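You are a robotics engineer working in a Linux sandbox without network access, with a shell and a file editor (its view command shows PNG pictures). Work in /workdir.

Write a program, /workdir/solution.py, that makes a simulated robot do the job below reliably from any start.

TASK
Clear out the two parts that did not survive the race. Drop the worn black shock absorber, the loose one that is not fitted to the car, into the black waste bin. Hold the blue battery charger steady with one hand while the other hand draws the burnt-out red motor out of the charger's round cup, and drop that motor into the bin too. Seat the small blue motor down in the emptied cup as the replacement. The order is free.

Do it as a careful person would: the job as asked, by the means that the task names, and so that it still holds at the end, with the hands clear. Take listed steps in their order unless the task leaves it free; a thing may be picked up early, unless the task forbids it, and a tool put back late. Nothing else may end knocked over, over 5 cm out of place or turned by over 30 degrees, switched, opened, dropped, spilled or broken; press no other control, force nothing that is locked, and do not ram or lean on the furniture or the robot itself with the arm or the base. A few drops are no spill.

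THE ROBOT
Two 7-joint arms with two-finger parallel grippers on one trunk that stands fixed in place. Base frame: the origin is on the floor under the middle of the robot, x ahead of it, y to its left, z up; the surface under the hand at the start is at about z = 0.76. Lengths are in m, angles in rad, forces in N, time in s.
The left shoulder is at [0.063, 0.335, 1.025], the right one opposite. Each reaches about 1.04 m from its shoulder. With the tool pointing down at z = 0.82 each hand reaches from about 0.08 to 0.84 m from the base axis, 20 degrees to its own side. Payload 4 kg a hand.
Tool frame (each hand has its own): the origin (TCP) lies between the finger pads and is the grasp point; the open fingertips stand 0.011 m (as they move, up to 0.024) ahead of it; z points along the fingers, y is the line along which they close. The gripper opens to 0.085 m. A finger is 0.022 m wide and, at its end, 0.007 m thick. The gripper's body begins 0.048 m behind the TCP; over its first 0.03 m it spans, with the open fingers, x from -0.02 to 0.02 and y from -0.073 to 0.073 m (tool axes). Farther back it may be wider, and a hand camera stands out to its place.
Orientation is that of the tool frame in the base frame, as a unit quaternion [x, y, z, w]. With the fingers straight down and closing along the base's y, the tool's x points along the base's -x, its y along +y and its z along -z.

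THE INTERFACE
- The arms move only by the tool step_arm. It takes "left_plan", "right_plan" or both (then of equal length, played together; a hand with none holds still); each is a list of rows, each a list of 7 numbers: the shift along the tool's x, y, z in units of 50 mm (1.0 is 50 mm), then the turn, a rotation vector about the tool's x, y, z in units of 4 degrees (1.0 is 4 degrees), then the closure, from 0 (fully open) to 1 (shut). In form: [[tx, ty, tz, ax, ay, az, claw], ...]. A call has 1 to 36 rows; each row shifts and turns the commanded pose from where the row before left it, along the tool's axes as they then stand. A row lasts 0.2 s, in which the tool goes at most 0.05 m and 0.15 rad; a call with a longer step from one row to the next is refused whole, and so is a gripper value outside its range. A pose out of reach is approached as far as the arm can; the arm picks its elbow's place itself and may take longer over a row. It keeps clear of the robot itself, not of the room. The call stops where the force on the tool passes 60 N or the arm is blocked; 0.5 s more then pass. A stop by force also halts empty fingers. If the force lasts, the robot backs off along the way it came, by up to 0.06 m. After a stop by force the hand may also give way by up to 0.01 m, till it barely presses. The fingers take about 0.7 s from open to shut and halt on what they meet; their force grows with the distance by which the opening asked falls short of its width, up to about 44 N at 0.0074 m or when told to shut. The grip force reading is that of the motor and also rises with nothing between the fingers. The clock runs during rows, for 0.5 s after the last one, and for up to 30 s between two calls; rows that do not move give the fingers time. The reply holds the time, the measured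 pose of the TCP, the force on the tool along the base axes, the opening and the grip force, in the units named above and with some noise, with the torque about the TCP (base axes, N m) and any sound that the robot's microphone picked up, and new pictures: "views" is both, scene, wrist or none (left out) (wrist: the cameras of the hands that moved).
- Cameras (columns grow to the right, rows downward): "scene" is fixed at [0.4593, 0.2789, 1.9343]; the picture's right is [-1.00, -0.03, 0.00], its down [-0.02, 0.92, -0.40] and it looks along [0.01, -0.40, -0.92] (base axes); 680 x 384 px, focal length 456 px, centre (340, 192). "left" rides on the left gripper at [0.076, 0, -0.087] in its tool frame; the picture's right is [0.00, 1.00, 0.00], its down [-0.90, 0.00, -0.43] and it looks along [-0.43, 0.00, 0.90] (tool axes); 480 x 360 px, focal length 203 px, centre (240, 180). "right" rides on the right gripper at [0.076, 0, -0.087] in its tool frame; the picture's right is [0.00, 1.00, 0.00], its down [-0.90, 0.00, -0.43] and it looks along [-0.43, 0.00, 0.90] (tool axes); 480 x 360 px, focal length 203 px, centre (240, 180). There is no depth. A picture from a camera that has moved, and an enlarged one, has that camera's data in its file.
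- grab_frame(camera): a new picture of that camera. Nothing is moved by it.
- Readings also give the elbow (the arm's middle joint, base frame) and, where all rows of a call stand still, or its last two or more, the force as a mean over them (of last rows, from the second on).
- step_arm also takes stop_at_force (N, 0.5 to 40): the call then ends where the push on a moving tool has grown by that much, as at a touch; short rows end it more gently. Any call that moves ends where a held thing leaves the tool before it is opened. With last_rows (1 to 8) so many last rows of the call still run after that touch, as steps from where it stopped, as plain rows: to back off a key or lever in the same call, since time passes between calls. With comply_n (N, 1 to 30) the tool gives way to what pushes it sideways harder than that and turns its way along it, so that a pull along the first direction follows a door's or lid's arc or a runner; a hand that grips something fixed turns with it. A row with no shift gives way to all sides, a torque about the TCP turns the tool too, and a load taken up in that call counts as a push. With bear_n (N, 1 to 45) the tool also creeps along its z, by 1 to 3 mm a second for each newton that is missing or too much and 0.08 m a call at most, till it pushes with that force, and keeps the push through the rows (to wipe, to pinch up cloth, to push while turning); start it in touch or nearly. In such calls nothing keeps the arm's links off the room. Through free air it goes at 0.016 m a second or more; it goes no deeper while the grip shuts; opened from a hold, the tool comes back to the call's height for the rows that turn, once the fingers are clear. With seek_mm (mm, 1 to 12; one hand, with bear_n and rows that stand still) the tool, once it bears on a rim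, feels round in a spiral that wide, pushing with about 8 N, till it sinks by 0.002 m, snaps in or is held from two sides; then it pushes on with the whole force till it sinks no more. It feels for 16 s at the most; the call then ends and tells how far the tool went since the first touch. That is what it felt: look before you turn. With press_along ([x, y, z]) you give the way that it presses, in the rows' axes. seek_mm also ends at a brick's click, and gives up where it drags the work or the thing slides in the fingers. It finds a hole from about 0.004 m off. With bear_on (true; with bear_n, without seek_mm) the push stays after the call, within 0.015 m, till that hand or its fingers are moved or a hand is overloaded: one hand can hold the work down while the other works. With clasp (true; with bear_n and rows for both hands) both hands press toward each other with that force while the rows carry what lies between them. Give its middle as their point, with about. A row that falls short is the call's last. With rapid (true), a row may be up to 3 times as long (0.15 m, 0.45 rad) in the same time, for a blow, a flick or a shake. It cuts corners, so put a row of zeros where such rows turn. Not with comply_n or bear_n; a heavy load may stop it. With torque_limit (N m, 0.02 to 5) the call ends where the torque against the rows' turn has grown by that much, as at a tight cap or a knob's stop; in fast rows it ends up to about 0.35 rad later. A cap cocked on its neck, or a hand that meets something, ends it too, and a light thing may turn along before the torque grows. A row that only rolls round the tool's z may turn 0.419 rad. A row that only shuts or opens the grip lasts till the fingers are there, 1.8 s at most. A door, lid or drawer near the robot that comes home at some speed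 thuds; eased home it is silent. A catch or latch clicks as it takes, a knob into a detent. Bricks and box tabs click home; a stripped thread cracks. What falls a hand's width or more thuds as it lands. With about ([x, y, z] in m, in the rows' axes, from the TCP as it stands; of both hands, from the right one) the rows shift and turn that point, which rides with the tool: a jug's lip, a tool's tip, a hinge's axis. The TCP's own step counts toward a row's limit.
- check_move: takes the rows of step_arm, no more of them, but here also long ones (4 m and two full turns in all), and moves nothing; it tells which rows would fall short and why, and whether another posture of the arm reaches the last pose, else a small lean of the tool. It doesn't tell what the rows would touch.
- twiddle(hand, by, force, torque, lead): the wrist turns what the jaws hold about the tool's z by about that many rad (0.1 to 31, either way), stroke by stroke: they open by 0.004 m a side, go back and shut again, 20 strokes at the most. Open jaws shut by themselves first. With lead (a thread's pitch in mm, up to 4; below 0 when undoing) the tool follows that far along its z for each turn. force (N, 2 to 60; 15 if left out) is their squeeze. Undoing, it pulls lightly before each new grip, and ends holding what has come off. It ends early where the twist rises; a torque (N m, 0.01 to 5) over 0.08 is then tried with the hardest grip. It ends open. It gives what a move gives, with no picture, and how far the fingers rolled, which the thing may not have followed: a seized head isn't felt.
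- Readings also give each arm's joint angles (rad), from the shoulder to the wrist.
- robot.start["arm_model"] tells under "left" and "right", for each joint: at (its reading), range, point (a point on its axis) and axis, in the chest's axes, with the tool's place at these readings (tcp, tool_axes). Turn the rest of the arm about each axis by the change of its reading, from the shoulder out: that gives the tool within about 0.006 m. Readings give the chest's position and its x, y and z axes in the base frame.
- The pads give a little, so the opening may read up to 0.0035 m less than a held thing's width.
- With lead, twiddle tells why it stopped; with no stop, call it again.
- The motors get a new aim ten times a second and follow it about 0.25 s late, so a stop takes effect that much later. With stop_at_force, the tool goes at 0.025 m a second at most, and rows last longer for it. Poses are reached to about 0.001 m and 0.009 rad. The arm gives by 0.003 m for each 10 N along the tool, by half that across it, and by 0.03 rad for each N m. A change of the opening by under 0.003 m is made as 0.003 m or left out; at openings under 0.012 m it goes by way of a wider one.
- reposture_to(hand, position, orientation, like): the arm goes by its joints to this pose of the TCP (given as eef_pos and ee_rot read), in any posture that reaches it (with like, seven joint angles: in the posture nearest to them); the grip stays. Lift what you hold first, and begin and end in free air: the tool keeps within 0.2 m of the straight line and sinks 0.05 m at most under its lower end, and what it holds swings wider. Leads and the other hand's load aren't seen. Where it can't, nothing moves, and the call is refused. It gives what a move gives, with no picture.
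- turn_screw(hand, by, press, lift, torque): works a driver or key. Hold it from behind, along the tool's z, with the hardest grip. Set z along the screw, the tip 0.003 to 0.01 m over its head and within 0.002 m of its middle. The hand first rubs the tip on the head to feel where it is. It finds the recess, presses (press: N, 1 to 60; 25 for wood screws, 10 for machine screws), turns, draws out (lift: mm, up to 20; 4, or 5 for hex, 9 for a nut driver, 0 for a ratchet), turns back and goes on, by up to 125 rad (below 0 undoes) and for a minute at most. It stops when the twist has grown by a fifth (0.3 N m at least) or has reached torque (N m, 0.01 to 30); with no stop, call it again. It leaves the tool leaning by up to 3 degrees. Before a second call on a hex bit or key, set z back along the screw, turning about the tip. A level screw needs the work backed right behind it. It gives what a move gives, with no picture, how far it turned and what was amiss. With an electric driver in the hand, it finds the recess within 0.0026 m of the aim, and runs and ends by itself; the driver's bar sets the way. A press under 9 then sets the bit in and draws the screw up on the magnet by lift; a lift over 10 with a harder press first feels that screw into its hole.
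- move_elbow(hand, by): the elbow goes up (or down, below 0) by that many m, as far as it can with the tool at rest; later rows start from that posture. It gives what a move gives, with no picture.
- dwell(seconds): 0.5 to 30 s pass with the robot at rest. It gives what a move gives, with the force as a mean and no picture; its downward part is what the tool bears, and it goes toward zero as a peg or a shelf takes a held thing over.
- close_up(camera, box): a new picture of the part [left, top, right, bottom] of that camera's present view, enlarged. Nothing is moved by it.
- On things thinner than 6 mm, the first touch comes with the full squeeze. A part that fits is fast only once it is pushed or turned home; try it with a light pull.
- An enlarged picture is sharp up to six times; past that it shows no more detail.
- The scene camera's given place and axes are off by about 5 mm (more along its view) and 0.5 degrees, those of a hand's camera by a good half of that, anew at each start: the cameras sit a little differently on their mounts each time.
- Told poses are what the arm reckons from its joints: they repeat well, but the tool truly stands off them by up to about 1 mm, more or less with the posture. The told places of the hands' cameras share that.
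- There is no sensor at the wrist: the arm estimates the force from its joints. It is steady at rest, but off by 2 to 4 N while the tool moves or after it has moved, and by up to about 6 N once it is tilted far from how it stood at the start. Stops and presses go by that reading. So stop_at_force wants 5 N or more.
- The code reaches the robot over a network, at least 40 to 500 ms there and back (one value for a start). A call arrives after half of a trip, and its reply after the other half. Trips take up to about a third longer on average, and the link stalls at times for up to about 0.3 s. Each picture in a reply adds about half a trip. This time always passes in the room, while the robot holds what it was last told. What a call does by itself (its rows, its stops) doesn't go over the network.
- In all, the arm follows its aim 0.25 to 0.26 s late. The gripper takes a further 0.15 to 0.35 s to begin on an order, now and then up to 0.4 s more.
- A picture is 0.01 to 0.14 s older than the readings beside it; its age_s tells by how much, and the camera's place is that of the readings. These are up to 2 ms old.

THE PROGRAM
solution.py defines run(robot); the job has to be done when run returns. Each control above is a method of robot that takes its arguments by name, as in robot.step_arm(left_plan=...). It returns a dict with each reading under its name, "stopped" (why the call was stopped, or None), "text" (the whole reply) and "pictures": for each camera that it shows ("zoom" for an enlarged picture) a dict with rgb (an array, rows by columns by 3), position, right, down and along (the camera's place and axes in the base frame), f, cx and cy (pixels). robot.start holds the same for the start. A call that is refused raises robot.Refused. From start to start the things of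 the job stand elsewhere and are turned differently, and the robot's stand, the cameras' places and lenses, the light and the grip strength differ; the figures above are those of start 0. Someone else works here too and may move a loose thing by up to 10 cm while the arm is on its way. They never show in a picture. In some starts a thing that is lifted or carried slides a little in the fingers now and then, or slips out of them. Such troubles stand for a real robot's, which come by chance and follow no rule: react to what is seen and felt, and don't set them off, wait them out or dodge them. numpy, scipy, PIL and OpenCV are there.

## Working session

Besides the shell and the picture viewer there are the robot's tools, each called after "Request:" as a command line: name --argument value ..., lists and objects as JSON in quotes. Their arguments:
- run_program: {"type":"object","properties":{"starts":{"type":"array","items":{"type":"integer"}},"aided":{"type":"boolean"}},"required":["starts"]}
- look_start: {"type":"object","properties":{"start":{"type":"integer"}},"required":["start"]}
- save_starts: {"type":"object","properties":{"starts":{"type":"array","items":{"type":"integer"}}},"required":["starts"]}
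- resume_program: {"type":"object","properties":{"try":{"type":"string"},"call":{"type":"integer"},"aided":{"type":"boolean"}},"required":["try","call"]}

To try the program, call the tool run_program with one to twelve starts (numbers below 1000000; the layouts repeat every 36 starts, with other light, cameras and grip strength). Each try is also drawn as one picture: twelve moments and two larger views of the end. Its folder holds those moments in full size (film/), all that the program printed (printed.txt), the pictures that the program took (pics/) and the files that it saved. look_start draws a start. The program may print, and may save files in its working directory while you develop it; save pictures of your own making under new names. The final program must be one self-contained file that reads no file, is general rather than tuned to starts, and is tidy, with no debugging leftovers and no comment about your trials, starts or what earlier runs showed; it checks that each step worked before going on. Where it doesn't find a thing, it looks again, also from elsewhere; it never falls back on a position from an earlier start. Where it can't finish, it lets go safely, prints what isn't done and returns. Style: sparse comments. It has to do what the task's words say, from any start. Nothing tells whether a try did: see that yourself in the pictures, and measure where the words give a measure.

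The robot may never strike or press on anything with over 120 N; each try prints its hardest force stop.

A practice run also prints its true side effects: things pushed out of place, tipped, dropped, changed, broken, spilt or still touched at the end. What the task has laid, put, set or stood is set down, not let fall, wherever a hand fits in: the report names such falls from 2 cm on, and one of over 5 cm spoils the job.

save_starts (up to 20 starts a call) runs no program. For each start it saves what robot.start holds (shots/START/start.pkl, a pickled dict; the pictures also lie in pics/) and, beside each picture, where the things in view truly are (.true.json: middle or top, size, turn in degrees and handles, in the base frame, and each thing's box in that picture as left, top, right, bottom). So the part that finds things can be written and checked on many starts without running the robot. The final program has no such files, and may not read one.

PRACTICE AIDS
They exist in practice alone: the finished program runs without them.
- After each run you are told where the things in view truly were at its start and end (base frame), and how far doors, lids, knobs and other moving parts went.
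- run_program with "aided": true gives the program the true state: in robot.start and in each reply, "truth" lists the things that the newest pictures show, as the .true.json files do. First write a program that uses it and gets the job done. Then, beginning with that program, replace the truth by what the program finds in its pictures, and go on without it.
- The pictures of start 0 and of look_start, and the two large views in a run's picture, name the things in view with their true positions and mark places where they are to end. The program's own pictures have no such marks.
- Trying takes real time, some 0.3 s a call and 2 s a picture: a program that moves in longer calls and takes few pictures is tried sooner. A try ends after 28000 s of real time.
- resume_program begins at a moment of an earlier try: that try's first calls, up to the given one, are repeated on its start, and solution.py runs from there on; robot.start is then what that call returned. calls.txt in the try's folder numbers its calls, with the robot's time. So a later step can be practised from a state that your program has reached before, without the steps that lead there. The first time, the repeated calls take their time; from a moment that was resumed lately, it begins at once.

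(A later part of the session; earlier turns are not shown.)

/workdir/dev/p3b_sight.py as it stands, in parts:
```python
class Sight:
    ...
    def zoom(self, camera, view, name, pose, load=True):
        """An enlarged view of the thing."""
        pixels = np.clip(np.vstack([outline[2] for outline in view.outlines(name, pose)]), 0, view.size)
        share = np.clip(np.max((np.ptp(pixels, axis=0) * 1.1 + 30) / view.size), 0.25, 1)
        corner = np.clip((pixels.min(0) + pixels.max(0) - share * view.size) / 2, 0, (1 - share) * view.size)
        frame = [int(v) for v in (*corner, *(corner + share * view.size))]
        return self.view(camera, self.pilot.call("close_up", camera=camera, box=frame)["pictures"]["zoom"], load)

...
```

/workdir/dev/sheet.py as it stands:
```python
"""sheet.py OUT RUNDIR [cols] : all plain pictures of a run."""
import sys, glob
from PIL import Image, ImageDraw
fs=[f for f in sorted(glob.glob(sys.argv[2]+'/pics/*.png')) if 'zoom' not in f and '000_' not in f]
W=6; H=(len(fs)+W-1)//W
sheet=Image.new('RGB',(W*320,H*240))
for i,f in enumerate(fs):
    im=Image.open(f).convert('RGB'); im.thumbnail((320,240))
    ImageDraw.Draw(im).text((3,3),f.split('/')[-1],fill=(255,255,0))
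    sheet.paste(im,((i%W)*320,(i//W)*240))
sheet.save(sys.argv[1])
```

Request:
run_program --starts '[324000,330231,336462,342693,348924,355155,361386,367617,373848,380079,386310,392541]'

```text
start 324000: the program ran to its end; ended at 171 s after 98 calls; force stops 0; side effects: none; picture: runs/044_start324000/film.png
truly, at the start (base frame, m): shock absorber middle [0.834, -0.078, 0.781], turned -90.0 degrees; waste bin middle [0.415, -0.238, 0.895], turned -76.0 degrees; battery charger middle [0.609, 0.106, 0.79], turned -174.0 degrees; electric motor middle [0.552, 0.121, 0.829], turned -174.0 degrees; electric motor middle [0.864, 0.167, 0.8], turned -70.0 degrees; charger motor cup top [0.552, 0.121, 0.802], turned -174.0 degrees
truly, at the end (base frame, m): shock absorber middle [0.394, -0.291, 0.772], turned 18.0 degrees; waste bin middle [0.414, -0.238, 0.895], turned -76.0 degrees; battery charger middle [0.609, 0.106, 0.79], turned -173.0 degrees; electric motor middle [0.382, -0.197, 0.782], turned -123.0 degrees; electric motor middle [0.553, 0.121, 0.829], turned -75.0 degrees; charger motor cup top [0.552, 0.121, 0.802], turned -173.0 degrees; motor shaft middle [0.553, 0.121, 0.836], turned to 0.0 degrees (shut 0.0, open 360.0); charger mode dial middle [0.648, 0.165, 0.81], turned to 0.0 degrees (shut 0.0, open 120.0); charger start key middle [0.598, 0.16, 0.802], slid to -0.0 (shut 0.0, open 0.002); front right car wheel middle [0.656, -0.177, 0.793], turned to -0.0 degrees (shut 0.0, open 360.0); right steering hub middle [0.659, -0.193, 0.792], turned to -0.0 degrees (shut -18.0, open 18.0); front suspension arm middle [0.651, -0.212, 0.782], turned to -0.0 degrees (shut 0.0, open 6.0); upper washers drawer middle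 [0.93, 0.319, 1.008], slid to 0.0 (shut 0.0, open 0.125); battery charger cord middle [0.539, -0.021, 0.789]; charger plug middle [0.626, -0.013, 0.781], turned -89.0 degrees; left steering hub middle [0.65, -0.311, 0.792], turned to -0.0 degrees (shut -18.0, open 18.0)
truly, parts that move: charger mode dial turns from 0 (shut) to 120 (open) degrees: 0 at the start, 0 to 0 on the way, 0 at the end; motor shaft turns from 0 (shut) to 360 (open) degrees: -0 at the start, -0 to -0 on the way, 0 at the end; charger start key slides from 0 (shut) to 2 (open) mm: -0 at the start, -0 to -0 on the way, -0 at the end; motor shaft turns from 0 (shut) to 360 (open) degrees: -0 at the start, -0 to -0 on the way, -0 at the end; motor shaft turns from 0 (shut) to 360 (open) degrees: -0 at the start, -0 to -0 on the way, -0 at the end; front right car wheel turns from 0 (shut) to 360 (open) degrees: -0 at the start, -0 to -0 on the way, -0 at the end; right steering hub turns from -18 (shut) to 18 (open) degrees: -0 at the start, -0 to -0 on the way, -0 at the end; front left car wheel turns from 0 (shut) to 360 (open) degrees: -0 at the start, -0 to -0 on the way, -0 at the end
Done: the shock absorber and the red motor are in the bin, and the blue motor is in the cup.

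start 330231: the program ran to its end; ended at 161 s after 98 calls; force stops 0; side effects: none; picture: runs/044_start330231/film.png
truly, at the start (base frame, m): shock absorber middle [0.834, -0.178, 0.781], turned -90.0 degrees; waste bin middle [0.277, -0.16, 0.895], turned 97.0 degrees; battery charger middle [0.579, 0.053, 0.79], turned -103.0 degrees; electric motor middle [0.545, 0.004, 0.829], turned -103.0 degrees; electric motor middle [0.811, 0.057, 0.8], turned -14.0 degrees; charger motor cup top [0.545, 0.004, 0.802], turned -103.0 degrees; charger mode dial middle [0.537, 0.109, 0.81], turned to 0.0 degrees (shut 0.0, open 120.0)
truly, at the end (base frame, m): waste bin middle [0.277, -0.161, 0.895], turned 97.0 degrees; battery charger middle [0.579, 0.053, 0.79], turned -103.0 degrees; electric motor middle [0.546, 0.005, 0.829], turned -27.0 degrees; charger motor cup top [0.545, 0.004, 0.802], turned -103.0 degrees; spray bottle trigger middle [0.835, -0.622, 0.985], turned to -0.0 degrees (shut 0.0, open 20.0); oil bottle cap middle [0.755, -0.63, 0.863], turned -90.0 degrees; motor shaft middle [0.546, 0.005, 0.836], turned to -0.0 degrees (shut 0.0, open 360.0); charger mode dial middle [0.537, 0.109, 0.81], turned to 0.0 degrees (shut 0.0, open 120.0); upper washers drawer middle [0.93, 0.219, 1.008], slid to 0.0 (shut 0.0, open 0.125); charger start key middle [0.524, 0.061, 0.802], slid to -0.0 (shut 0.0, open 0.002); front left car wheel middle [0.644, -0.426, 0.793], turned to -0.0 degrees (shut 0.0, open 360.0); upper wheel nuts drawer middle [0.93, 0.316, 1.008], slid to 0.0 (shut 0.0, open 0.125); measuring cup middle [0.67, -0.625, 0.79], turned -90.0 degrees; lower washers drawer middle [0.93, 0.219, 0.935], slid to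 0.0 (shut 0.0, open 0.125); front suspension arm middle [0.645, -0.391, 0.782], turned to -0.0 degrees (shut 0.0, open 6.0); shock oil bottle middle [0.755, -0.63, 0.814], turned -90.0 degrees
truly, parts that move: charger mode dial turns from 0 (shut) to 120 (open) degrees: 0 at the start, 0 to 0 on the way, 0 at the end; motor shaft turns from 0 (shut) to 360 (open) degrees: 0 at the start, 0 to 0.4 on the way, -0 at the end; lower washers drawer slides from 0 (shut) to 125 (open) mm: 0 at the start, 0 to 0 on the way, 0 at the end; upper washers drawer slides from 0 (shut) to 125 (open) mm: 0 at the start, 0 to 0 on the way, 0 at the end; upper bearings drawer slides from 0 (shut) to 125 (open) mm: 0 at the start, 0 to 0 on the way, 0 at the end; lower bearings drawer slides from 0 (shut) to 125 (open) mm: 0 at the start, 0 to 0 on the way, 0 at the end; charger start key slides from 0 (shut) to 2 (open) mm: -0 at the start, -0 to -0 on the way, -0 at the end; motor shaft turns from 0 (shut) to 360 (open) degrees: -0 at the start, -0 to -0 on the way, -0 at the end
Done: the shock absorber and the red motor are in the bin, and the blue motor is in the cup.

start 336462: the program ran to its end; ended at 174 s after 104 calls; force stops 0; side effects: none; picture: runs/044_start336462/film.png
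truly, at the start (base frame, m): shock absorber middle [0.884, -0.128, 0.781], turned -90.0 degrees; waste bin middle [0.437, -0.133, 0.895], turned 53.0 degrees; battery charger middle [0.708, 0.027, 0.79], turned 95.0 degrees; electric motor middle [0.725, 0.084, 0.829], turned 95.0 degrees; electric motor middle [0.865, 0.17, 0.8], turned -91.0 degrees; charger motor cup top [0.725, 0.083, 0.802], turned 95.0 degrees
truly, at the end (base frame, m): shock absorber middle [0.457, -0.183, 0.772], turned -153.0 degrees; waste bin middle [0.437, -0.131, 0.895], turned 53.0 degrees; battery charger middle [0.708, 0.027, 0.79], turned 95.0 degrees; electric motor middle [0.443, -0.067, 0.793], turned 87.0 degrees; electric motor middle [0.726, 0.083, 0.829], turned -91.0 degrees; charger motor cup top [0.725, 0.083, 0.802], turned 95.0 degrees; motor shaft middle [0.726, 0.083, 0.836], turned to -0.0 degrees (shut 0.0, open 360.0); front right car wheel middle [0.706, -0.227, 0.793], turned to -0.0 degrees (shut 0.0, open 360.0); battery charger cord middle [0.733, 0.034, 0.808]; charger mode dial middle [0.766, -0.013, 0.81], turned to 0.0 degrees (shut 0.0, open 120.0); charger start key middle [0.762, 0.036, 0.802], slid to -0.0 (shut 0.0, open 0.002); front suspension arm middle [0.701, -0.262, 0.782], turned to -0.0 degrees (shut 0.0, open 6.0)
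truly, parts that move: charger mode dial turns from 0 (shut) to 120 (open) degrees: 0 at the start, 0 to 0 on the way, 0 at the end; front right car wheel turns from 0 (shut) to 360 (open) degrees: -0 at the start, -0 to -0 on the way, -0 at the end; charger start key slides from 0 (shut) to 2 (open) mm: -0 at the start, -0 to -0 on the way, -0 at the end; motor shaft turns from 0 (shut) to 360 (open) degrees: -0 at the start, -0 to 0.7 on the way, -0 at the end; front suspension arm turns from 0 (shut) to 6 (open) degrees: -0 at the start, -0 to -0 on the way, -0 at the end; motor shaft turns from 0 (shut) to 360 (open) degrees: 0 at the start, 0 to 0 on the way, 0 at the end; motor shaft turns from 0 (shut) to 360 (open) degrees: -0 at the start, -0 to -0 on the way, -0 at the end; motor shaft turns from 0 (shut) to 360 (open) degrees: -0 at the start, -0 to -0 on the way, -0 at the end
Done: the shock absorber and the red motor are in the bin, and the blue motor is in the cup.

start 342693: the program ran to its end; ended at 268 s after 117 calls; force stops 0; side effects: none; picture: runs/044_start342693/film.png
truly, at the start (base frame, m): shock absorber middle [0.884, -0.128, 0.781], turned -90.0 degrees; waste bin middle [0.378, -0.165, 0.895], turned 120.0 degrees; battery charger middle [0.643, -0.013, 0.79], turned -180.0 degrees; electric motor middle [0.588, 0.009, 0.829], turned -180.0 degrees; electric motor middle [0.932, 0.083, 0.8], turned -95.0 degrees; charger motor cup top [0.588, 0.009, 0.802], turned -180.0 degrees
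truly, at the end (base frame, m): shock absorber middle [0.342, -0.185, 0.772], turned -160.0 degrees; waste bin middle [0.378, -0.165, 0.895], turned 120.0 degrees; battery charger middle [0.643, -0.013, 0.79], turned -180.0 degrees; electric motor middle [0.379, -0.11, 0.782], turned -179.0 degrees; electric motor middle [0.588, 0.008, 0.829], turned -113.0 degrees; charger motor cup top [0.588, 0.009, 0.802], turned -180.0 degrees; motor shaft middle [0.588, 0.008, 0.836], turned to -0.0 degrees (shut 0.0, open 360.0); charger start key middle [0.638, 0.042, 0.802], slid to -0.0 (shut 0.0, open 0.002); charger mode dial middle [0.688, 0.041, 0.81], turned to 0.0 degrees (shut 0.0, open 120.0); battery charger cord middle [0.536, -0.135, 0.778]
truly, parts that move: charger mode dial turns from 0 (shut) to 120 (open) degrees: 0 at the start, 0 to 0 on the way, 0 at the end; front right car wheel turns from 0 (shut) to 360 (open) degrees: -0 at the start, -0 to -0 on the way, -0 at the end; motor shaft turns from 0 (shut) to 360 (open) degrees: -0 at the start, -0.1 to -0 on the way, -0 at the end; front suspension arm turns from 0 (shut) to 6 (open) degrees: -0 at the start, -0 to -0 on the way, -0 at the end; charger start key slides from 0 (shut) to 2 (open) mm: -0 at the start, -0 to -0 on the way, -0 at the end; right steering hub turns from -18 (shut) to 18 (open) degrees: -0 at the start, -0 to -0 on the way, -0 at the end; front suspension arm turns from 0 (shut) to 6 (open) degrees: -0 at the start, -0 to -0 on the way, -0 at the end; front suspension arm turns from 0 (shut) to 6 (open) degrees: -0 at the start, -0 to -0 on the way, -0 at the end
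Done: the shock absorber and the red motor are in the bin, and the blue motor is in the cup.

start 348924: the program ran to its end; ended at 180 s after 93 calls; force stops 0; side effects: none; picture: runs/044_start348924/film.png
truly, at the start (base frame, m): shock absorber middle [0.834, -0.028, 0.781], turned -90.0 degrees; waste bin middle [0.331, -0.09, 0.895], turned -64.0 degrees; battery charger middle [0.615, 0.166, 0.79], turned -79.0 degrees; electric motor middle [0.604, 0.108, 0.829], turned -79.0 degrees; electric motor middle [0.877, 0.256, 0.8], turned -117.0 degrees; charger motor cup top [0.604, 0.108, 0.802], turned -79.0 degrees
truly, at the end (base frame, m): shock absorber middle [0.326, -0.125, 0.772], turned 90.0 degrees; waste bin middle [0.331, -0.091, 0.895], turned -64.0 degrees; battery charger middle [0.615, 0.166, 0.79], turned -79.0 degrees; electric motor middle [0.366, -0.147, 0.792], turned -79.0 degrees; electric motor middle [0.606, 0.109, 0.829], turned -122.0 degrees; charger motor cup top [0.604, 0.108, 0.802], turned -79.0 degrees; motor shaft middle [0.606, 0.109, 0.836], turned to 0.0 degrees (shut 0.0, open 360.0); charger mode dial middle [0.553, 0.2, 0.81], turned to 0.0 degrees (shut 0.0, open 120.0); charger start key middle [0.562, 0.15, 0.802], slid to -0.0 (shut 0.0, open 0.002); battery charger cord middle [0.753, 0.126, 0.811]
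truly, parts that move: charger start key slides from 0 (shut) to 2 (open) mm: -0 at the start, -0 to -0 on the way, -0 at the end; charger mode dial turns from 0 (shut) to 120 (open) degrees: 0 at the start, 0 to 0 on the way, 0 at the end; front right car wheel turns from 0 (shut) to 360 (open) degrees: -0 at the start, -0 to -0 on the way, -0 at the end; motor shaft turns from 0 (shut) to 360 (open) degrees: -0 at the start, -0 to 6.7 on the way, 0 at the end; motor shaft turns from 0 (shut) to 360 (open) degrees: -0 at the start, -0 to -0 on the way, -0 at the end; motor shaft turns from 0 (shut) to 360 (open) degrees: -0 at the start, -0 to -0 on the way, -0 at the end; lower washers drawer slides from 0 (shut) to 125 (open) mm: 0 at the start, 0 to 0 on the way, 0 at the end; upper bearings drawer slides from 0 (shut) to 125 (open) mm: 0 at the start, 0 to 0 on the way, 0 at the end
Done: the shock absorber and the red motor are in the bin, and the blue motor is in the cup.

start 355155: the program ran to its end; ended at 218 s after 110 calls; force stops 0; side effects: none; picture: runs/044_start355155/film.png
truly, at the start (base frame, m): shock absorber middle [0.783, -0.101, 0.769], turned 3.0 degrees; waste bin middle [0.408, -0.281, 0.895], turned 65.0 degrees; battery charger middle [0.508, 0.066, 0.79], turned -38.0 degrees; electric motor middle [0.537, 0.014, 0.829], turned -38.0 degrees; electric motor middle [0.919, 0.164, 0.8], turned -56.0 degrees; charger motor cup top [0.537, 0.014, 0.802], turned -38.0 degrees; charger mode dial middle [0.439, 0.052, 0.81], turned to 0.0 degrees (shut 0.0, open 120.0)
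truly, at the end (base frame, m): shock absorber middle [0.35, -0.282, 0.771], turned 12.0 degrees; waste bin middle [0.408, -0.281, 0.895], turned 65.0 degrees; battery charger middle [0.508, 0.066, 0.79], turned -38.0 degrees; electric motor middle [0.434, -0.307, 0.791], turned -77.0 degrees; electric motor middle [0.537, 0.015, 0.829], turned -71.0 degrees; charger motor cup top [0.537, 0.015, 0.802], turned -38.0 degrees; motor shaft middle [0.537, 0.015, 0.836], turned to 0.0 degrees (shut 0.0, open 360.0); front right car wheel middle [0.656, -0.177, 0.793], turned to -0.0 degrees (shut 0.0, open 360.0); right steering hub middle [0.659, -0.193, 0.792], turned to -0.0 degrees (shut -18.0, open 18.0); charger mode dial middle [0.439, 0.052, 0.81], turned to 0.0 degrees (shut 0.0, open 120.0); upper washers drawer middle [0.93, 0.319, 1.008], slid to 0.0 (shut 0.0, open 0.125); front suspension arm middle [0.651, -0.212, 0.782], turned to -0.0 degrees (shut 0.0, open 6.0); charger start key middle [0.478, 0.02, 0.802], slid to -0.0 (shut 0.0, open 0.002); battery charger cord middle [0.701, 0.066, 0.79]; left steering hub middle [0.65, -0.311, 0.792], turned to -0.0 degrees (shut -18.0, open 18.0); front suspension arm middle [0.645, -0.291, 0.782], turned to -0.0 degrees (shut 0.0, open 6.0)
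truly, parts that move: charger mode dial turns from 0 (shut) to 120 (open) degrees: 0 at the start, 0 to 0 on the way, 0 at the end; motor shaft turns from 0 (shut) to 360 (open) degrees: -0 at the start, -0 to -0 on the way, 0 at the end; charger start key slides from 0 (shut) to 2 (open) mm: -0 at the start, -0 to -0 on the way, -0 at the end; front right car wheel turns from 0 (shut) to 360 (open) degrees: -0 at the start, -0 to -0 on the way, -0 at the end; right steering hub turns from -18 (shut) to 18 (open) degrees: -0 at the start, -0 to -0 on the way, -0 at the end; front suspension arm turns from 0 (shut) to 6 (open) degrees: -0 at the start, -0 to -0 on the way, -0 at the end; front suspension arm turns from 0 (shut) to 6 (open) degrees: -0 at the start, -0 to -0 on the way, -0 at the end; front suspension arm turns from 0 (shut) to 6 (open) degrees: -0 at the start, -0 to -0 on the way, -0 at the end
Done: the shock absorber and the red motor are in the bin, and the blue motor is in the cup.

start 361386: the program ran to its end; ended at 197 s after 102 calls; force stops 0; side effects: none; picture: runs/044_start361386/film.png
truly, at the start (base frame, m): shock absorber middle [0.834, -0.128, 0.781], turned -90.0 degrees; waste bin middle [0.358, -0.274, 0.895], turned -86.0 degrees; battery charger middle [0.563, 0.13, 0.79], turned 172.0 degrees; electric motor middle [0.512, 0.159, 0.829], turned 172.0 degrees; electric motor middle [0.865, 0.134, 0.8], turned 163.0 degrees; charger motor cup top [0.512, 0.159, 0.802], turned 172.0 degrees
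truly, at the end (base frame, m): shock absorber middle [0.346, -0.227, 0.772], turned 45.0 degrees; waste bin middle [0.358, -0.274, 0.895], turned -86.0 degrees; battery charger middle [0.563, 0.13, 0.79], turned 172.0 degrees; electric motor middle [0.391, -0.228, 0.782], turned 148.0 degrees; electric motor middle [0.513, 0.159, 0.829], turned 163.0 degrees; charger motor cup top [0.512, 0.159, 0.802], turned 172.0 degrees; motor shaft middle [0.513, 0.159, 0.836], turned to 0.0 degrees (shut 0.0, open 360.0); charger mode dial middle [0.615, 0.177, 0.81], turned to 0.0 degrees (shut 0.0, open 120.0); charger start key middle [0.566, 0.185, 0.802], slid to -0.0 (shut 0.0, open 0.002); upper washers drawer middle [0.93, 0.269, 1.008], slid to 0.0 (shut 0.0, open 0.125); front right car wheel middle [0.656, -0.227, 0.793], turned to -0.0 degrees (shut 0.0, open 360.0); right steering hub middle [0.659, -0.243, 0.792], turned to -0.0 degrees (shut -18.0, open 18.0); charger plug middle [0.516, -0.006, 0.781], turned -87.0 degrees; front suspension arm middle [0.651, -0.262, 0.782], turned to -0.0 degrees (shut 0.0, open 6.0)
truly, parts that move: charger mode dial turns from 0 (shut) to 120 (open) degrees: 0 at the start, 0 to 0 on the way, 0 at the end; lower washers drawer slides from 0 (shut) to 125 (open) mm: 0 at the start, 0 to 0 on the way, 0 at the end; motor shaft turns from 0 (shut) to 360 (open) degrees: 0 at the start, 0 to 0.5 on the way, 0 at the end; upper wheel nuts drawer slides from 0 (shut) to 125 (open) mm: 0 at the start, 0 to 0 on the way, 0 at the end; upper washers drawer slides from 0 (shut) to 125 (open) mm: 0 at the start, 0 to 0 on the way, 0 at the end; drive pins drawer slides from 0 (shut) to 125 (open) mm: 0 at the start, 0 to 0 on the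 way, 0 at the end; front left car wheel turns from 0 (shut) to 360 (open) degrees: -0 at the start, -0 to -0 on the way, -0 at the end; left steering hub turns from -18 (shut) to 18 (open) degrees: -0 at the start, -0 to -0 on the way, -0 at the end
Done: the shock absorber and the red motor are in the bin, and the blue motor is in the cup.

start 367617: the program ran to its end; ended at 181 s after 112 calls; force stops 0; side effects: alu spacer tipped; picture: runs/044_start367617/film.png
truly, at the start (base frame, m): shock absorber middle [0.834, 0.022, 0.781], turned -90.0 degrees; waste bin middle [0.359, -0.08, 0.895], turned -9.0 degrees; battery charger middle [0.635, 0.143, 0.79], turned -113.0 degrees; electric motor middle [0.593, 0.101, 0.829], turned -113.0 degrees; electric motor middle [0.859, 0.222, 0.8], turned 38.0 degrees; charger motor cup top [0.593, 0.101, 0.802], turned -113.0 degrees
truly, at the end (base frame, m): shock absorber middle [0.307, -0.078, 0.771], turned 152.0 degrees; waste bin middle [0.359, -0.08, 0.895], turned -9.0 degrees; battery charger middle [0.635, 0.143, 0.79], turned -113.0 degrees; electric motor middle [0.376, -0.142, 0.791], turned -131.0 degrees; electric motor middle [0.594, 0.102, 0.829], turned 13.0 degrees; charger motor cup top [0.593, 0.101, 0.802], turned -113.0 degrees; upper washers drawer middle [0.93, 0.419, 1.008], slid to 0.0 (shut 0.0, open 0.125); upper wheel nuts drawer middle [0.93, 0.516, 1.008], slid to 0.0 (shut 0.0, open 0.125); charger mode dial middle [0.603, 0.206, 0.81], turned to 0.0 degrees (shut 0.0, open 120.0); lower washers drawer middle [0.93, 0.419, 0.935], slid to 0.0 (shut 0.0, open 0.125); motor shaft middle [0.594, 0.102, 0.836], turned to 0.0 degrees (shut 0.0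, open 360.0); charger start key middle [0.583, 0.16, 0.802], slid to -0.0 (shut 0.0, open 0.002); lower wheel nuts drawer middle [0.93, 0.516, 0.935], slid to 0.0 (shut 0.0, open 0.125)
truly, parts that move: motor shaft turns from 0 (shut) to 360 (open) degrees: 0 at the start, 0 to 0.2 on the way, 0 at the end; charger mode dial turns from 0 (shut) to 120 (open) degrees: 0 at the start, 0 to 0 on the way, 0 at the end; charger start key slides from 0 (shut) to 2 (open) mm: -0 at the start, -0 to -0 on the way, -0 at the end; motor shaft turns from 0 (shut) to 360 (open) degrees: 0 at the start, 0 to 0 on the way, 0 at the end; motor shaft turns from 0 (shut) to 360 (open) degrees: 0 at the start, 0 to 0 on the way, 0 at the end; front right car wheel turns from 0 (shut) to 360 (open) degrees: -0 at the start, -0 to -0 on the way, -0 at the end; rear right car wheel turns from 0 (shut) to 360 (open) degrees: -0 at the start, -0 to -0 on the way, -0 at the end; rear suspension arm turns from 0 (shut) to 6 (open) degrees: -0 at the start, -0 to -0 on the way, -0 at the end
Done: the shock absorber and the red motor are in the bin, and the blue motor is in the cup.

start 373848: the program ran to its end; ended at 217 s after 114 calls; force stops 0; side effects: none; picture: runs/044_start373848/film.png
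truly, at the start (base frame, m): shock absorber middle [0.834, -0.078, 0.781], turned -90.0 degrees; waste bin middle [0.34, -0.255, 0.895], turned 80.0 degrees; battery charger middle [0.45, 0.149, 0.79], turned -157.0 degrees; electric motor middle [0.391, 0.147, 0.829], turned -157.0 degrees; electric motor middle [0.789, 0.151, 0.8], turned -26.0 degrees; charger motor cup top [0.391, 0.147, 0.802], turned -157.0 degrees; charger start key middle [0.424, 0.197, 0.802], slid to -0.0 (shut 0.0, open 0.002); charger mode dial middle [0.47, 0.216, 0.81], turned to 0.0 degrees (shut 0.0, open 120.0)
truly, at the end (base frame, m): waste bin middle [0.34, -0.256, 0.895], turned 81.0 degrees; battery charger middle [0.45, 0.149, 0.79], turned -157.0 degrees; electric motor middle [0.391, 0.147, 0.829], turned 32.0 degrees; charger motor cup top [0.391, 0.147, 0.802], turned -157.0 degrees; spray bottle trigger middle [0.835, -0.522, 0.985], turned to -0.0 degrees (shut 0.0, open 20.0); oil bottle cap middle [0.755, -0.53, 0.863], turned -90.0 degrees; charger mode dial middle [0.47, 0.216, 0.81], turned to 0.0 degrees (shut 0.0, open 120.0); motor shaft middle [0.391, 0.147, 0.836], turned to 0.0 degrees (shut 0.0, open 360.0); measuring cup middle [0.67, -0.525, 0.79], turned -90.0 degrees; upper washers drawer middle [0.93, 0.319, 1.008], slid to 0.0 (shut 0.0, open 0.125); shock oil bottle middle [0.755, -0.53, 0.814], turned -90.0 degrees; battery pack middle [0.575, -0.56, 0.771], turned -87.0 degrees; charger start key middle [0.424, 0.197, 0.802], slid to -0.0 (shut 0.0, open 0.002); battery pack middle [0.505, -0.57, 0.771], turned -94.0 degrees; spray bottle middle [0.872, -0.522, 0.895], turned 0.0 degrees
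truly, parts that move: charger start key slides from 0 (shut) to 2 (open) mm: -0 at the start, -0 to -0 on the way, -0 at the end; charger mode dial turns from 0 (shut) to 120 (open) degrees: 0 at the start, 0 to 0 on the way, 0 at the end; lower washers drawer slides from 0 (shut) to 125 (open) mm: 0 at the start, 0 to 0 on the way, 0 at the end; upper washers drawer slides from 0 (shut) to 125 (open) mm: 0 at the start, 0 to 0 on the way, 0 at the end; upper bearings drawer slides from 0 (shut) to 125 (open) mm: 0 at the start, 0 to 0 on the way, 0 at the end; lower bearings drawer slides from 0 (shut) to 125 (open) mm: 0 at the start, 0 to 0 on the way, 0 at the end; lower wheel nuts drawer slides from 0 (shut) to 125 (open) mm: 0 at the start, 0 to 0 on the way, 0 at the end; motor shaft turns from 0 (shut) to 360 (open) degrees: -0 at the start, -0 to 0.4 on the way, 0 at the end
Done: the shock absorber and the red motor are in the bin, and the blue motor is in the cup.

start 380079: the program ran to its end; ended at 189 s after 96 calls; force stops 0; side effects: none; picture: runs/044_start380079/film.png
truly, at the start (base frame, m): shock absorber middle [0.884, -0.028, 0.781], turned -90.0 degrees; waste bin middle [0.431, -0.204, 0.895], turned -77.0 degrees; battery charger middle [0.701, 0.114, 0.79], turned 93.0 degrees; electric motor middle [0.719, 0.17, 0.829], turned 93.0 degrees; electric motor middle [0.992, 0.262, 0.8], turned 7.0 degrees; charger motor cup top [0.72, 0.17, 0.802], turned 93.0 degrees
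truly, at the end (base frame, m): shock absorber middle [0.386, -0.235, 0.772], turned 22.0 degrees; waste bin middle [0.432, -0.203, 0.895], turned -77.0 degrees; battery charger middle [0.701, 0.114, 0.79], turned 93.0 degrees; electric motor middle [0.468, -0.146, 0.793], turned 125.0 degrees; electric motor middle [0.72, 0.171, 0.829], turned -42.0 degrees; charger motor cup top [0.72, 0.17, 0.802], turned 93.0 degrees; drive pins drawer middle [0.98, 0.563, 1.008], slid to 0.0 (shut 0.0, open 0.125); sponge middle [0.64, 0.43, 0.776]; upper wheel nuts drawer middle [0.98, 0.466, 1.008], slid to 0.0 (shut 0.0, open 0.125); paint brush middle [0.55, 0.44, 0.768], turned -90.0 degrees
truly, parts that move: charger mode dial turns from 0 (shut) to 120 (open) degrees: 0 at the start, 0 to 0 on the way, 0 at the end; charger start key slides from 0 (shut) to 2 (open) mm: -0 at the start, -0 to -0 on the way, -0 at the end; motor shaft turns from 0 (shut) to 360 (open) degrees: 0 at the start, 0 to 0 on the way, 0 at the end; front right car wheel turns from 0 (shut) to 360 (open) degrees: -0 at the start, -0 to -0 on the way, -0 at the end; right steering hub turns from -18 (shut) to 18 (open) degrees: -0 at the start, -0 to -0 on the way, -0 at the end; motor shaft turns from 0 (shut) to 360 (open) degrees: 0 at the start, 0 to 0 on the way, 0 at the end; motor shaft turns from 0 (shut) to 360 (open) degrees: 0 at the start, 0 to 0 on the way, 0 at the end; front suspension arm turns from 0 (shut) to 6 (open) degrees: -0 at the start, -0 to -0 on the way, -0 at the end
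Done: the shock absorber and the red motor are in the bin, and the blue motor is in the cup.

start 386310: the program ran to its end; ended at 197 s after 94 calls; force stops 0; side effects: none; picture: runs/044_start386310/film.png
truly, at the start (base frame, m): shock absorber middle [0.834, -0.078, 0.781], turned -90.0 degrees; waste bin middle [0.397, -0.27, 0.895], turned 154.0 degrees; battery charger middle [0.47, 0.085, 0.79], turned 131.0 degrees; electric motor middle [0.45, 0.141, 0.829], turned 131.0 degrees; electric motor middle [0.779, 0.108, 0.8], turned -148.0 degrees; charger motor cup top [0.45, 0.141, 0.802], turned 131.0 degrees; charger start key middle [0.508, 0.125, 0.802], slid to -0.0 (shut 0.0, open 0.002)
truly, at the end (base frame, m): waste bin middle [0.321, -0.325, 0.895], turned 154.0 degrees; battery charger middle [0.47, 0.085, 0.79], turned 131.0 degrees; electric motor middle [0.296, -0.274, 0.782], turned -156.0 degrees; electric motor middle [0.45, 0.141, 0.829], turned -129.0 degrees; charger motor cup top [0.45, 0.141, 0.802], turned 131.0 degrees; motor shaft middle [0.45, 0.141, 0.836], turned to 0.0 degrees (shut 0.0, open 360.0); charger mode dial middle [0.54, 0.087, 0.81], turned to 0.0 degrees (shut 0.0, open 120.0); charger start key middle [0.508, 0.125, 0.802], slid to -0.0 (shut 0.0, open 0.002); upper washers drawer middle [0.93, 0.319, 1.008], slid to 0.0 (shut 0.0, open 0.125); parts tray middle [0.32, -0.85, 0.77], turned -90.0 degrees
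truly, parts that move: charger start key slides from 0 (shut) to 2 (open) mm: -0 at the start, -0 to -0 on the way, -0 at the end; motor shaft turns from 0 (shut) to 360 (open) degrees: -0 at the start, -0.9 to -0 on the way, 0 at the end; charger mode dial turns from 0 (shut) to 120 (open) degrees: 0 at the start, 0 to 0 on the way, 0 at the end; motor shaft turns from 0 (shut) to 360 (open) degrees: -0 at the start, -0 to -0 on the way, -0 at the end; motor shaft turns from 0 (shut) to 360 (open) degrees: 0 at the start, 0 to 0 on the way, 0 at the end; front right car wheel turns from 0 (shut) to 360 (open) degrees: -0 at the start, -0 to -0 on the way, -0 at the end; front suspension arm turns from 0 (shut) to 6 (open) degrees: -0 at the start, -0 to -0 on the way, -0 at the end; front suspension arm turns from 0 (shut) to 6 (open) degrees: -0 at the start, -0 to -0 on the way, -0 at the end
Done: the shock absorber and the red motor are in the bin, and the blue motor is in the cup.

start 392541: the program ran to its end; ended at 179 s after 100 calls; force stops 0; side effects: none; picture: runs/044_start392541/film.png
truly, at the start (base frame, m): shock absorber middle [0.834, -0.028, 0.781], turned -90.0 degrees; waste bin middle [0.314, -0.182, 0.895], turned 78.0 degrees; battery charger middle [0.532, 0.23, 0.79], turned -179.0 degrees; electric motor middle [0.477, 0.251, 0.829], turned -179.0 degrees; electric motor middle [0.775, 0.134, 0.8], turned -98.0 degrees; charger motor cup top [0.477, 0.251, 0.802], turned -179.0 degrees
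truly, at the end (base frame, m): waste bin middle [0.314, -0.181, 0.895], turned 78.0 degrees; battery charger middle [0.532, 0.23, 0.79], turned -179.0 degrees; electric motor middle [0.478, 0.251, 0.829], turned -149.0 degrees; charger motor cup top [0.477, 0.251, 0.802], turned -179.0 degrees; spray bottle trigger middle [0.835, -0.472, 0.985], turned to -0.0 degrees (shut 0.0, open 20.0); oil bottle cap middle [0.755, -0.48, 0.863], turned -90.0 degrees; measuring cup middle [0.67, -0.475, 0.79], turned -90.0 degrees; battery pack middle [0.575, -0.51, 0.771], turned -87.0 degrees; shock oil bottle middle [0.755, -0.48, 0.814], turned -90.0 degrees; battery pack middle [0.505, -0.52, 0.771], turned -94.0 degrees
truly, parts that move: motor shaft turns from 0 (shut) to 360 (open) degrees: 0 at the start, 0 to 6.5 on the way, -0 at the end; charger mode dial turns from 0 (shut) to 120 (open) degrees: 0 at the start, 0 to 0 on the way, 0 at the end; charger start key slides from 0 (shut) to 2 (open) mm: -0 at the start, -0 to -0 on the way, -0 at the end; motor shaft turns from 0 (shut) to 360 (open) degrees: 0 at the start, 0 to 0 on the way, 0 at the end; motor shaft turns from 0 (shut) to 360 (open) degrees: 0 at the start, 0 to 0 on the way, 0 at the end; front right car wheel turns from 0 (shut) to 360 (open) degrees: -0 at the start, -0 to -0 on the way, -0 at the end; front suspension arm turns from 0 (shut) to 6 (open) degrees: -0 at the start, -0 to -0 on the way, -0 at the end; front left car wheel turns from 0 (shut) to 360 (open) degrees: -0 at the start, -0 to -0 on the way, -0 at the end
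Done: the shock absorber and the red motor are in the bin, and the blue motor is in the cup.
```

```bash
cd /workdir; for s in 367617 386310; do echo == $s; cat runs/044_start$s/calls.txt | cut -c1-110 | awk '{printf "%s | ", $0} END {print ""}' | cut -c1-5000; done; python dev/sheet.py v/s367617.png runs/044_start367617; python dev/sheet.py v/s386310.png runs/044_start386310; grep -c dwell runs/044_*/calls.txt
```

```text
== 367617
1 0.1 s grab_frame | 2 0.3 s grab_frame | 3 0.8 s grab_frame | 4 6.8 s step_arm | 5 11.9 s reposture_to | 6 12.0 s grab_frame | 7 12.4 s close_up | 8 17.3 s step_arm | 9 20.8 s reposture_to | 10 21.6 s step_arm | 11 21.7 s grab_frame | 12 21.9 s close_up | 13 24.3 s step_arm | 14 24.4 s grab_frame | 15 26.5 s step_arm | 16 26.6 s grab_frame | 17 29.0 s step_arm | 18 30.4 s step_arm | 19 31.8 s step_arm | 20 33.6 s step_arm | 21 36.0 s reposture_to | 22 38.0 s reposture_to | 23 38.9 s step_arm | 24 39.0 s grab_frame | 25 39.2 s close_up | 26 41.0 s step_arm | 27 41.1 s grab_frame | 28 43.3 s step_arm | 29 43.4 s grab_frame | 30 45.9 s step_arm | 31 47.3 s step_arm | 32 49.4 s step_arm | 33 51.7 s step_arm | 34 53.0 s step_arm | 35 54.6 s step_arm | 36 54.7 s grab_frame | 37 60.4 s step_arm | 38 60.5 s grab_frame | 39 64.3 s step_arm | 40 65.6 s step_arm | 41 66.6 s step_arm | 42 69.4 s step_arm | 43 69.5 s grab_frame | 44 71.0 s step_arm | 45 74.6 s step_arm | 46 77.1 s reposture_to | 47 79.8 s reposture_to | 48 80.6 s step_arm | 49 80.7 s grab_frame | 50 80.9 s close_up | 51 83.2 s step_arm | 52 83.3 s grab_frame | 53 85.4 s step_arm | 54 85.5 s grab_frame | 55 87.9 s step_arm | 56 89.7 s step_arm | 57 91.8 s step_arm | 58 92.0 s grab_frame | 59 95.2 s step_arm | 60 96.6 s step_arm | 61 99.2 s dwell | 62 99.3 s grab_frame | 63 102.7 s reposture_to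 | 64 102.8 s grab_frame | 65 103.3 s close_up | 66 106.9 s step_arm | 67 109.1 s reposture_to | 68 109.9 s step_arm | 69 110.0 s grab_frame | 70 110.2 s close_up | 71 113.3 s reposture_to | 72 114.1 s step_arm | 73 114.2 s grab_frame | 74 116.3 s step_arm | 75 116.4 s grab_frame | 76 118.7 s step_arm | 77 119.9 s step_arm | 78 122.0 s step_arm | 79 122.1 s grab_frame | 80 129.0 s step_arm | 81 129.1 s grab_frame | 82 131.8 s step_arm | 83 133.0 s step_arm | 84 134.0 s step_arm | 85 136.0 s step_arm | 86 136.1 s grab_frame | 87 137.7 s step_arm | 88 145.2 s step_arm | 89 148.3 s reposture_to | 90 149.1 s step_arm | 91 149.2 s grab_frame | 92 149.4 s close_up | 93 154.2 s step_arm | 94 154.3 s grab_frame | 95 156.4 s step_arm | 96 156.6 s grab_frame | 97 158.9 s step_arm | 98 160.8 s step_arm | 99 162.8 s step_arm | 100 167.9 s step_arm | 101 168.0 s grab_frame | 102 168.2 s close_up | 103 168.7 s close_up | 104 169.8 s step_arm | 105 172.8 s step_arm | 106 174.0 s step_arm | 107 175.6 s step_arm | 108 175.7 s grab_frame | 109 176.0 s close_up | 110 176.2 s close_up | 111 178.9 s reposture_to | 112 181.3 s reposture_to | 
== 386310
1 0.2 s grab_frame | 2 0.7 s grab_frame | 3 1.4 s grab_frame | 4 7.8 s step_arm | 5 15.6 s reposture_to | 6 15.9 s grab_frame | 7 16.6 s close_up | 8 22.8 s step_arm | 9 24.9 s reposture_to | 10 27.8 s reposture_to | 11 28.8 s step_arm | 12 29.1 s grab_frame | 13 29.6 s close_up | 14 33.8 s step_arm | 15 34.1 s grab_frame | 16 36.6 s step_arm | 17 36.9 s grab_frame | 18 39.5 s step_arm | 19 40.9 s step_arm | 20 42.5 s step_arm | 21 45.3 s step_arm | 22 51.2 s reposture_to | 23 52.3 s step_arm | 24 52.6 s grab_frame | 25 53.1 s close_up | 26 56.1 s reposture_to | 27 57.1 s step_arm | 28 57.4 s grab_frame | 29 59.8 s step_arm | 30 60.1 s grab_frame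 | 31 62.7 s step_arm | 32 64.3 s step_arm | 33 66.5 s step_arm | 34 67.9 s step_arm | 35 68.9 s step_arm | 36 70.8 s step_arm | 37 71.0 s grab_frame | 38 76.6 s reposture_to | 39 80.0 s reposture_to | 40 87.2 s step_arm | 41 87.5 s grab_frame | 42 91.8 s step_arm | 43 93.2 s step_arm | 44 94.4 s step_arm | 45 97.5 s step_arm | 46 97.8 s grab_frame | 47 99.8 s step_arm | 48 103.5 s step_arm | 49 105.4 s reposture_to | 50 109.7 s reposture_to | 51 110.7 s step_arm | 52 111.0 s grab_frame | 53 111.5 s close_up | 54 114.3 s step_arm | 55 114.6 s grab_frame | 56 117.0 s step_arm | 57 117.4 s grab_frame | 58 120.0 s step_arm | 59 121.7 s step_arm | 60 123.9 s step_arm | 61 124.2 s grab_frame | 62 132.7 s step_arm | 63 133.0 s grab_frame | 64 135.9 s step_arm | 65 137.5 s step_arm | 66 138.8 s step_arm | 67 141.0 s step_arm | 68 141.3 s grab_frame | 69 143.1 s step_arm | 70 153.8 s step_arm | 71 156.2 s reposture_to | 72 159.2 s reposture_to | 73 160.9 s step_arm | 74 161.2 s grab_frame | 75 161.8 s close_up | 76 167.7 s step_arm | 77 168.0 s grab_frame | 78 170.4 s step_arm | 79 170.7 s grab_frame | 80 173.3 s step_arm | 81 175.4 s step_arm | 82 177.6 s step_arm | 83 182.6 s step_arm | 84 182.9 s grab_frame | 85 183.4 s close_up | 86 184.2 s close_up | 87 185.6 s step_arm | 88 188.6 s step_arm | 89 190.0 s step_arm | 90 191.8 s step_arm | 91 192.1 s grab_frame | 92 192.7 s close_up | 93 193.2 s close_up | 94 196.7 s reposture_to | 
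runs/044_start324000/calls.txt:0
runs/044_start330231/calls.txt:0
runs/044_start336462/calls.txt:0
runs/044_start342693/calls.txt:1
runs/044_start348924/calls.txt:0
runs/044_start355155/calls.txt:0
runs/044_start361386/calls.txt:0
runs/044_start367617/calls.txt:1
runs/044_start373848/calls.txt:1
runs/044_start380079/calls.txt:0
runs/044_start386310/calls.txt:0
runs/044_start392541/calls.txt:0
```

View /workdir/v/s367617.png

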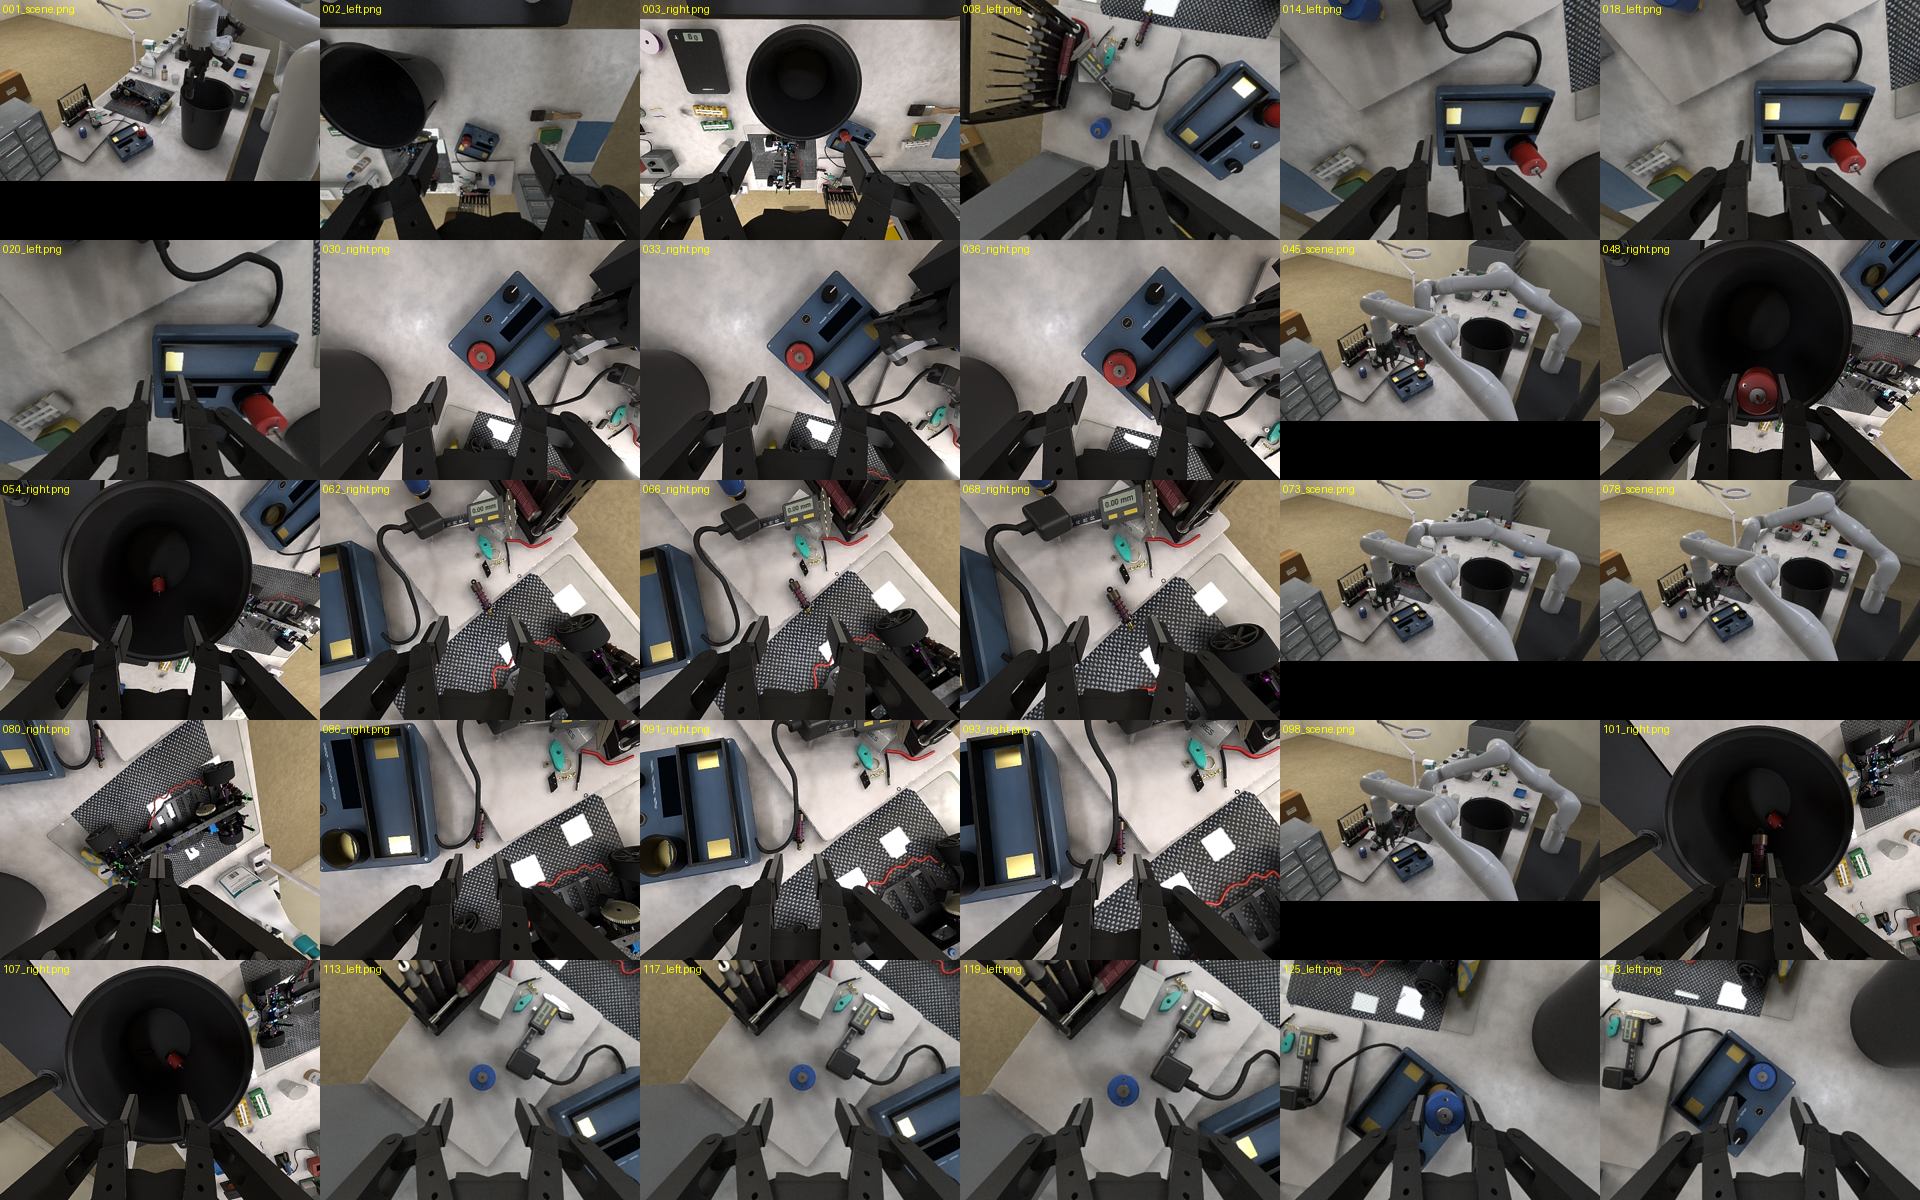

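```bash
cd /workdir; python - <<'E'
from PIL import Image, ImageDraw
d='runs/044_start367617/pics/'
import glob
print([f.split('/')[-1] for f in sorted(glob.glob(d+'*zoom.png'))])
fs=['062_right.png','086_right.png','093_right.png','113_left.png']
s=Image.new('RGB',(1920,1440))
for i,f in enumerate(fs):
    im=Image.open(d+f).convert('RGB').resize((960,720),Image.LANCZOS); ImageDraw.Draw(im).text((4,4),f,fill=(255,255,0)); s.paste(im,(i%2*960,i//2*720))
s.resize((1600,1200),Image.LANCZOS).save('v/z367617.png')
fs=['073_scene.png','078_scene.png','098_scene.png']
E
sed -n 1,323p dev/p3b_sight.py | grep -n "cord" 
```

```text
['009_zoom.png', '015_zoom.png', '031_zoom.png', '063_zoom.png', '081_zoom.png', '087_zoom.png', '114_zoom.png', '126_zoom.png', '127_zoom.png', '134_zoom.png', '135_zoom.png']
15:        self.lumps, self.cords = np.empty((2, 0, 3))
21:    def cords_near(self, point, reach):
22:        return [post(cord, 0.003, cord[2] + 0.01) for cord in self.cords if np.linalg.norm(cord - point) < reach]
211:        """Maps dark things on the open bench: thick ones like the charger's plug, and thin ones like its cord."""
233:        self.cords = found[1][within(BOARD, xy, -0.007) | ~within(BOARD, xy, 0.007)]
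```

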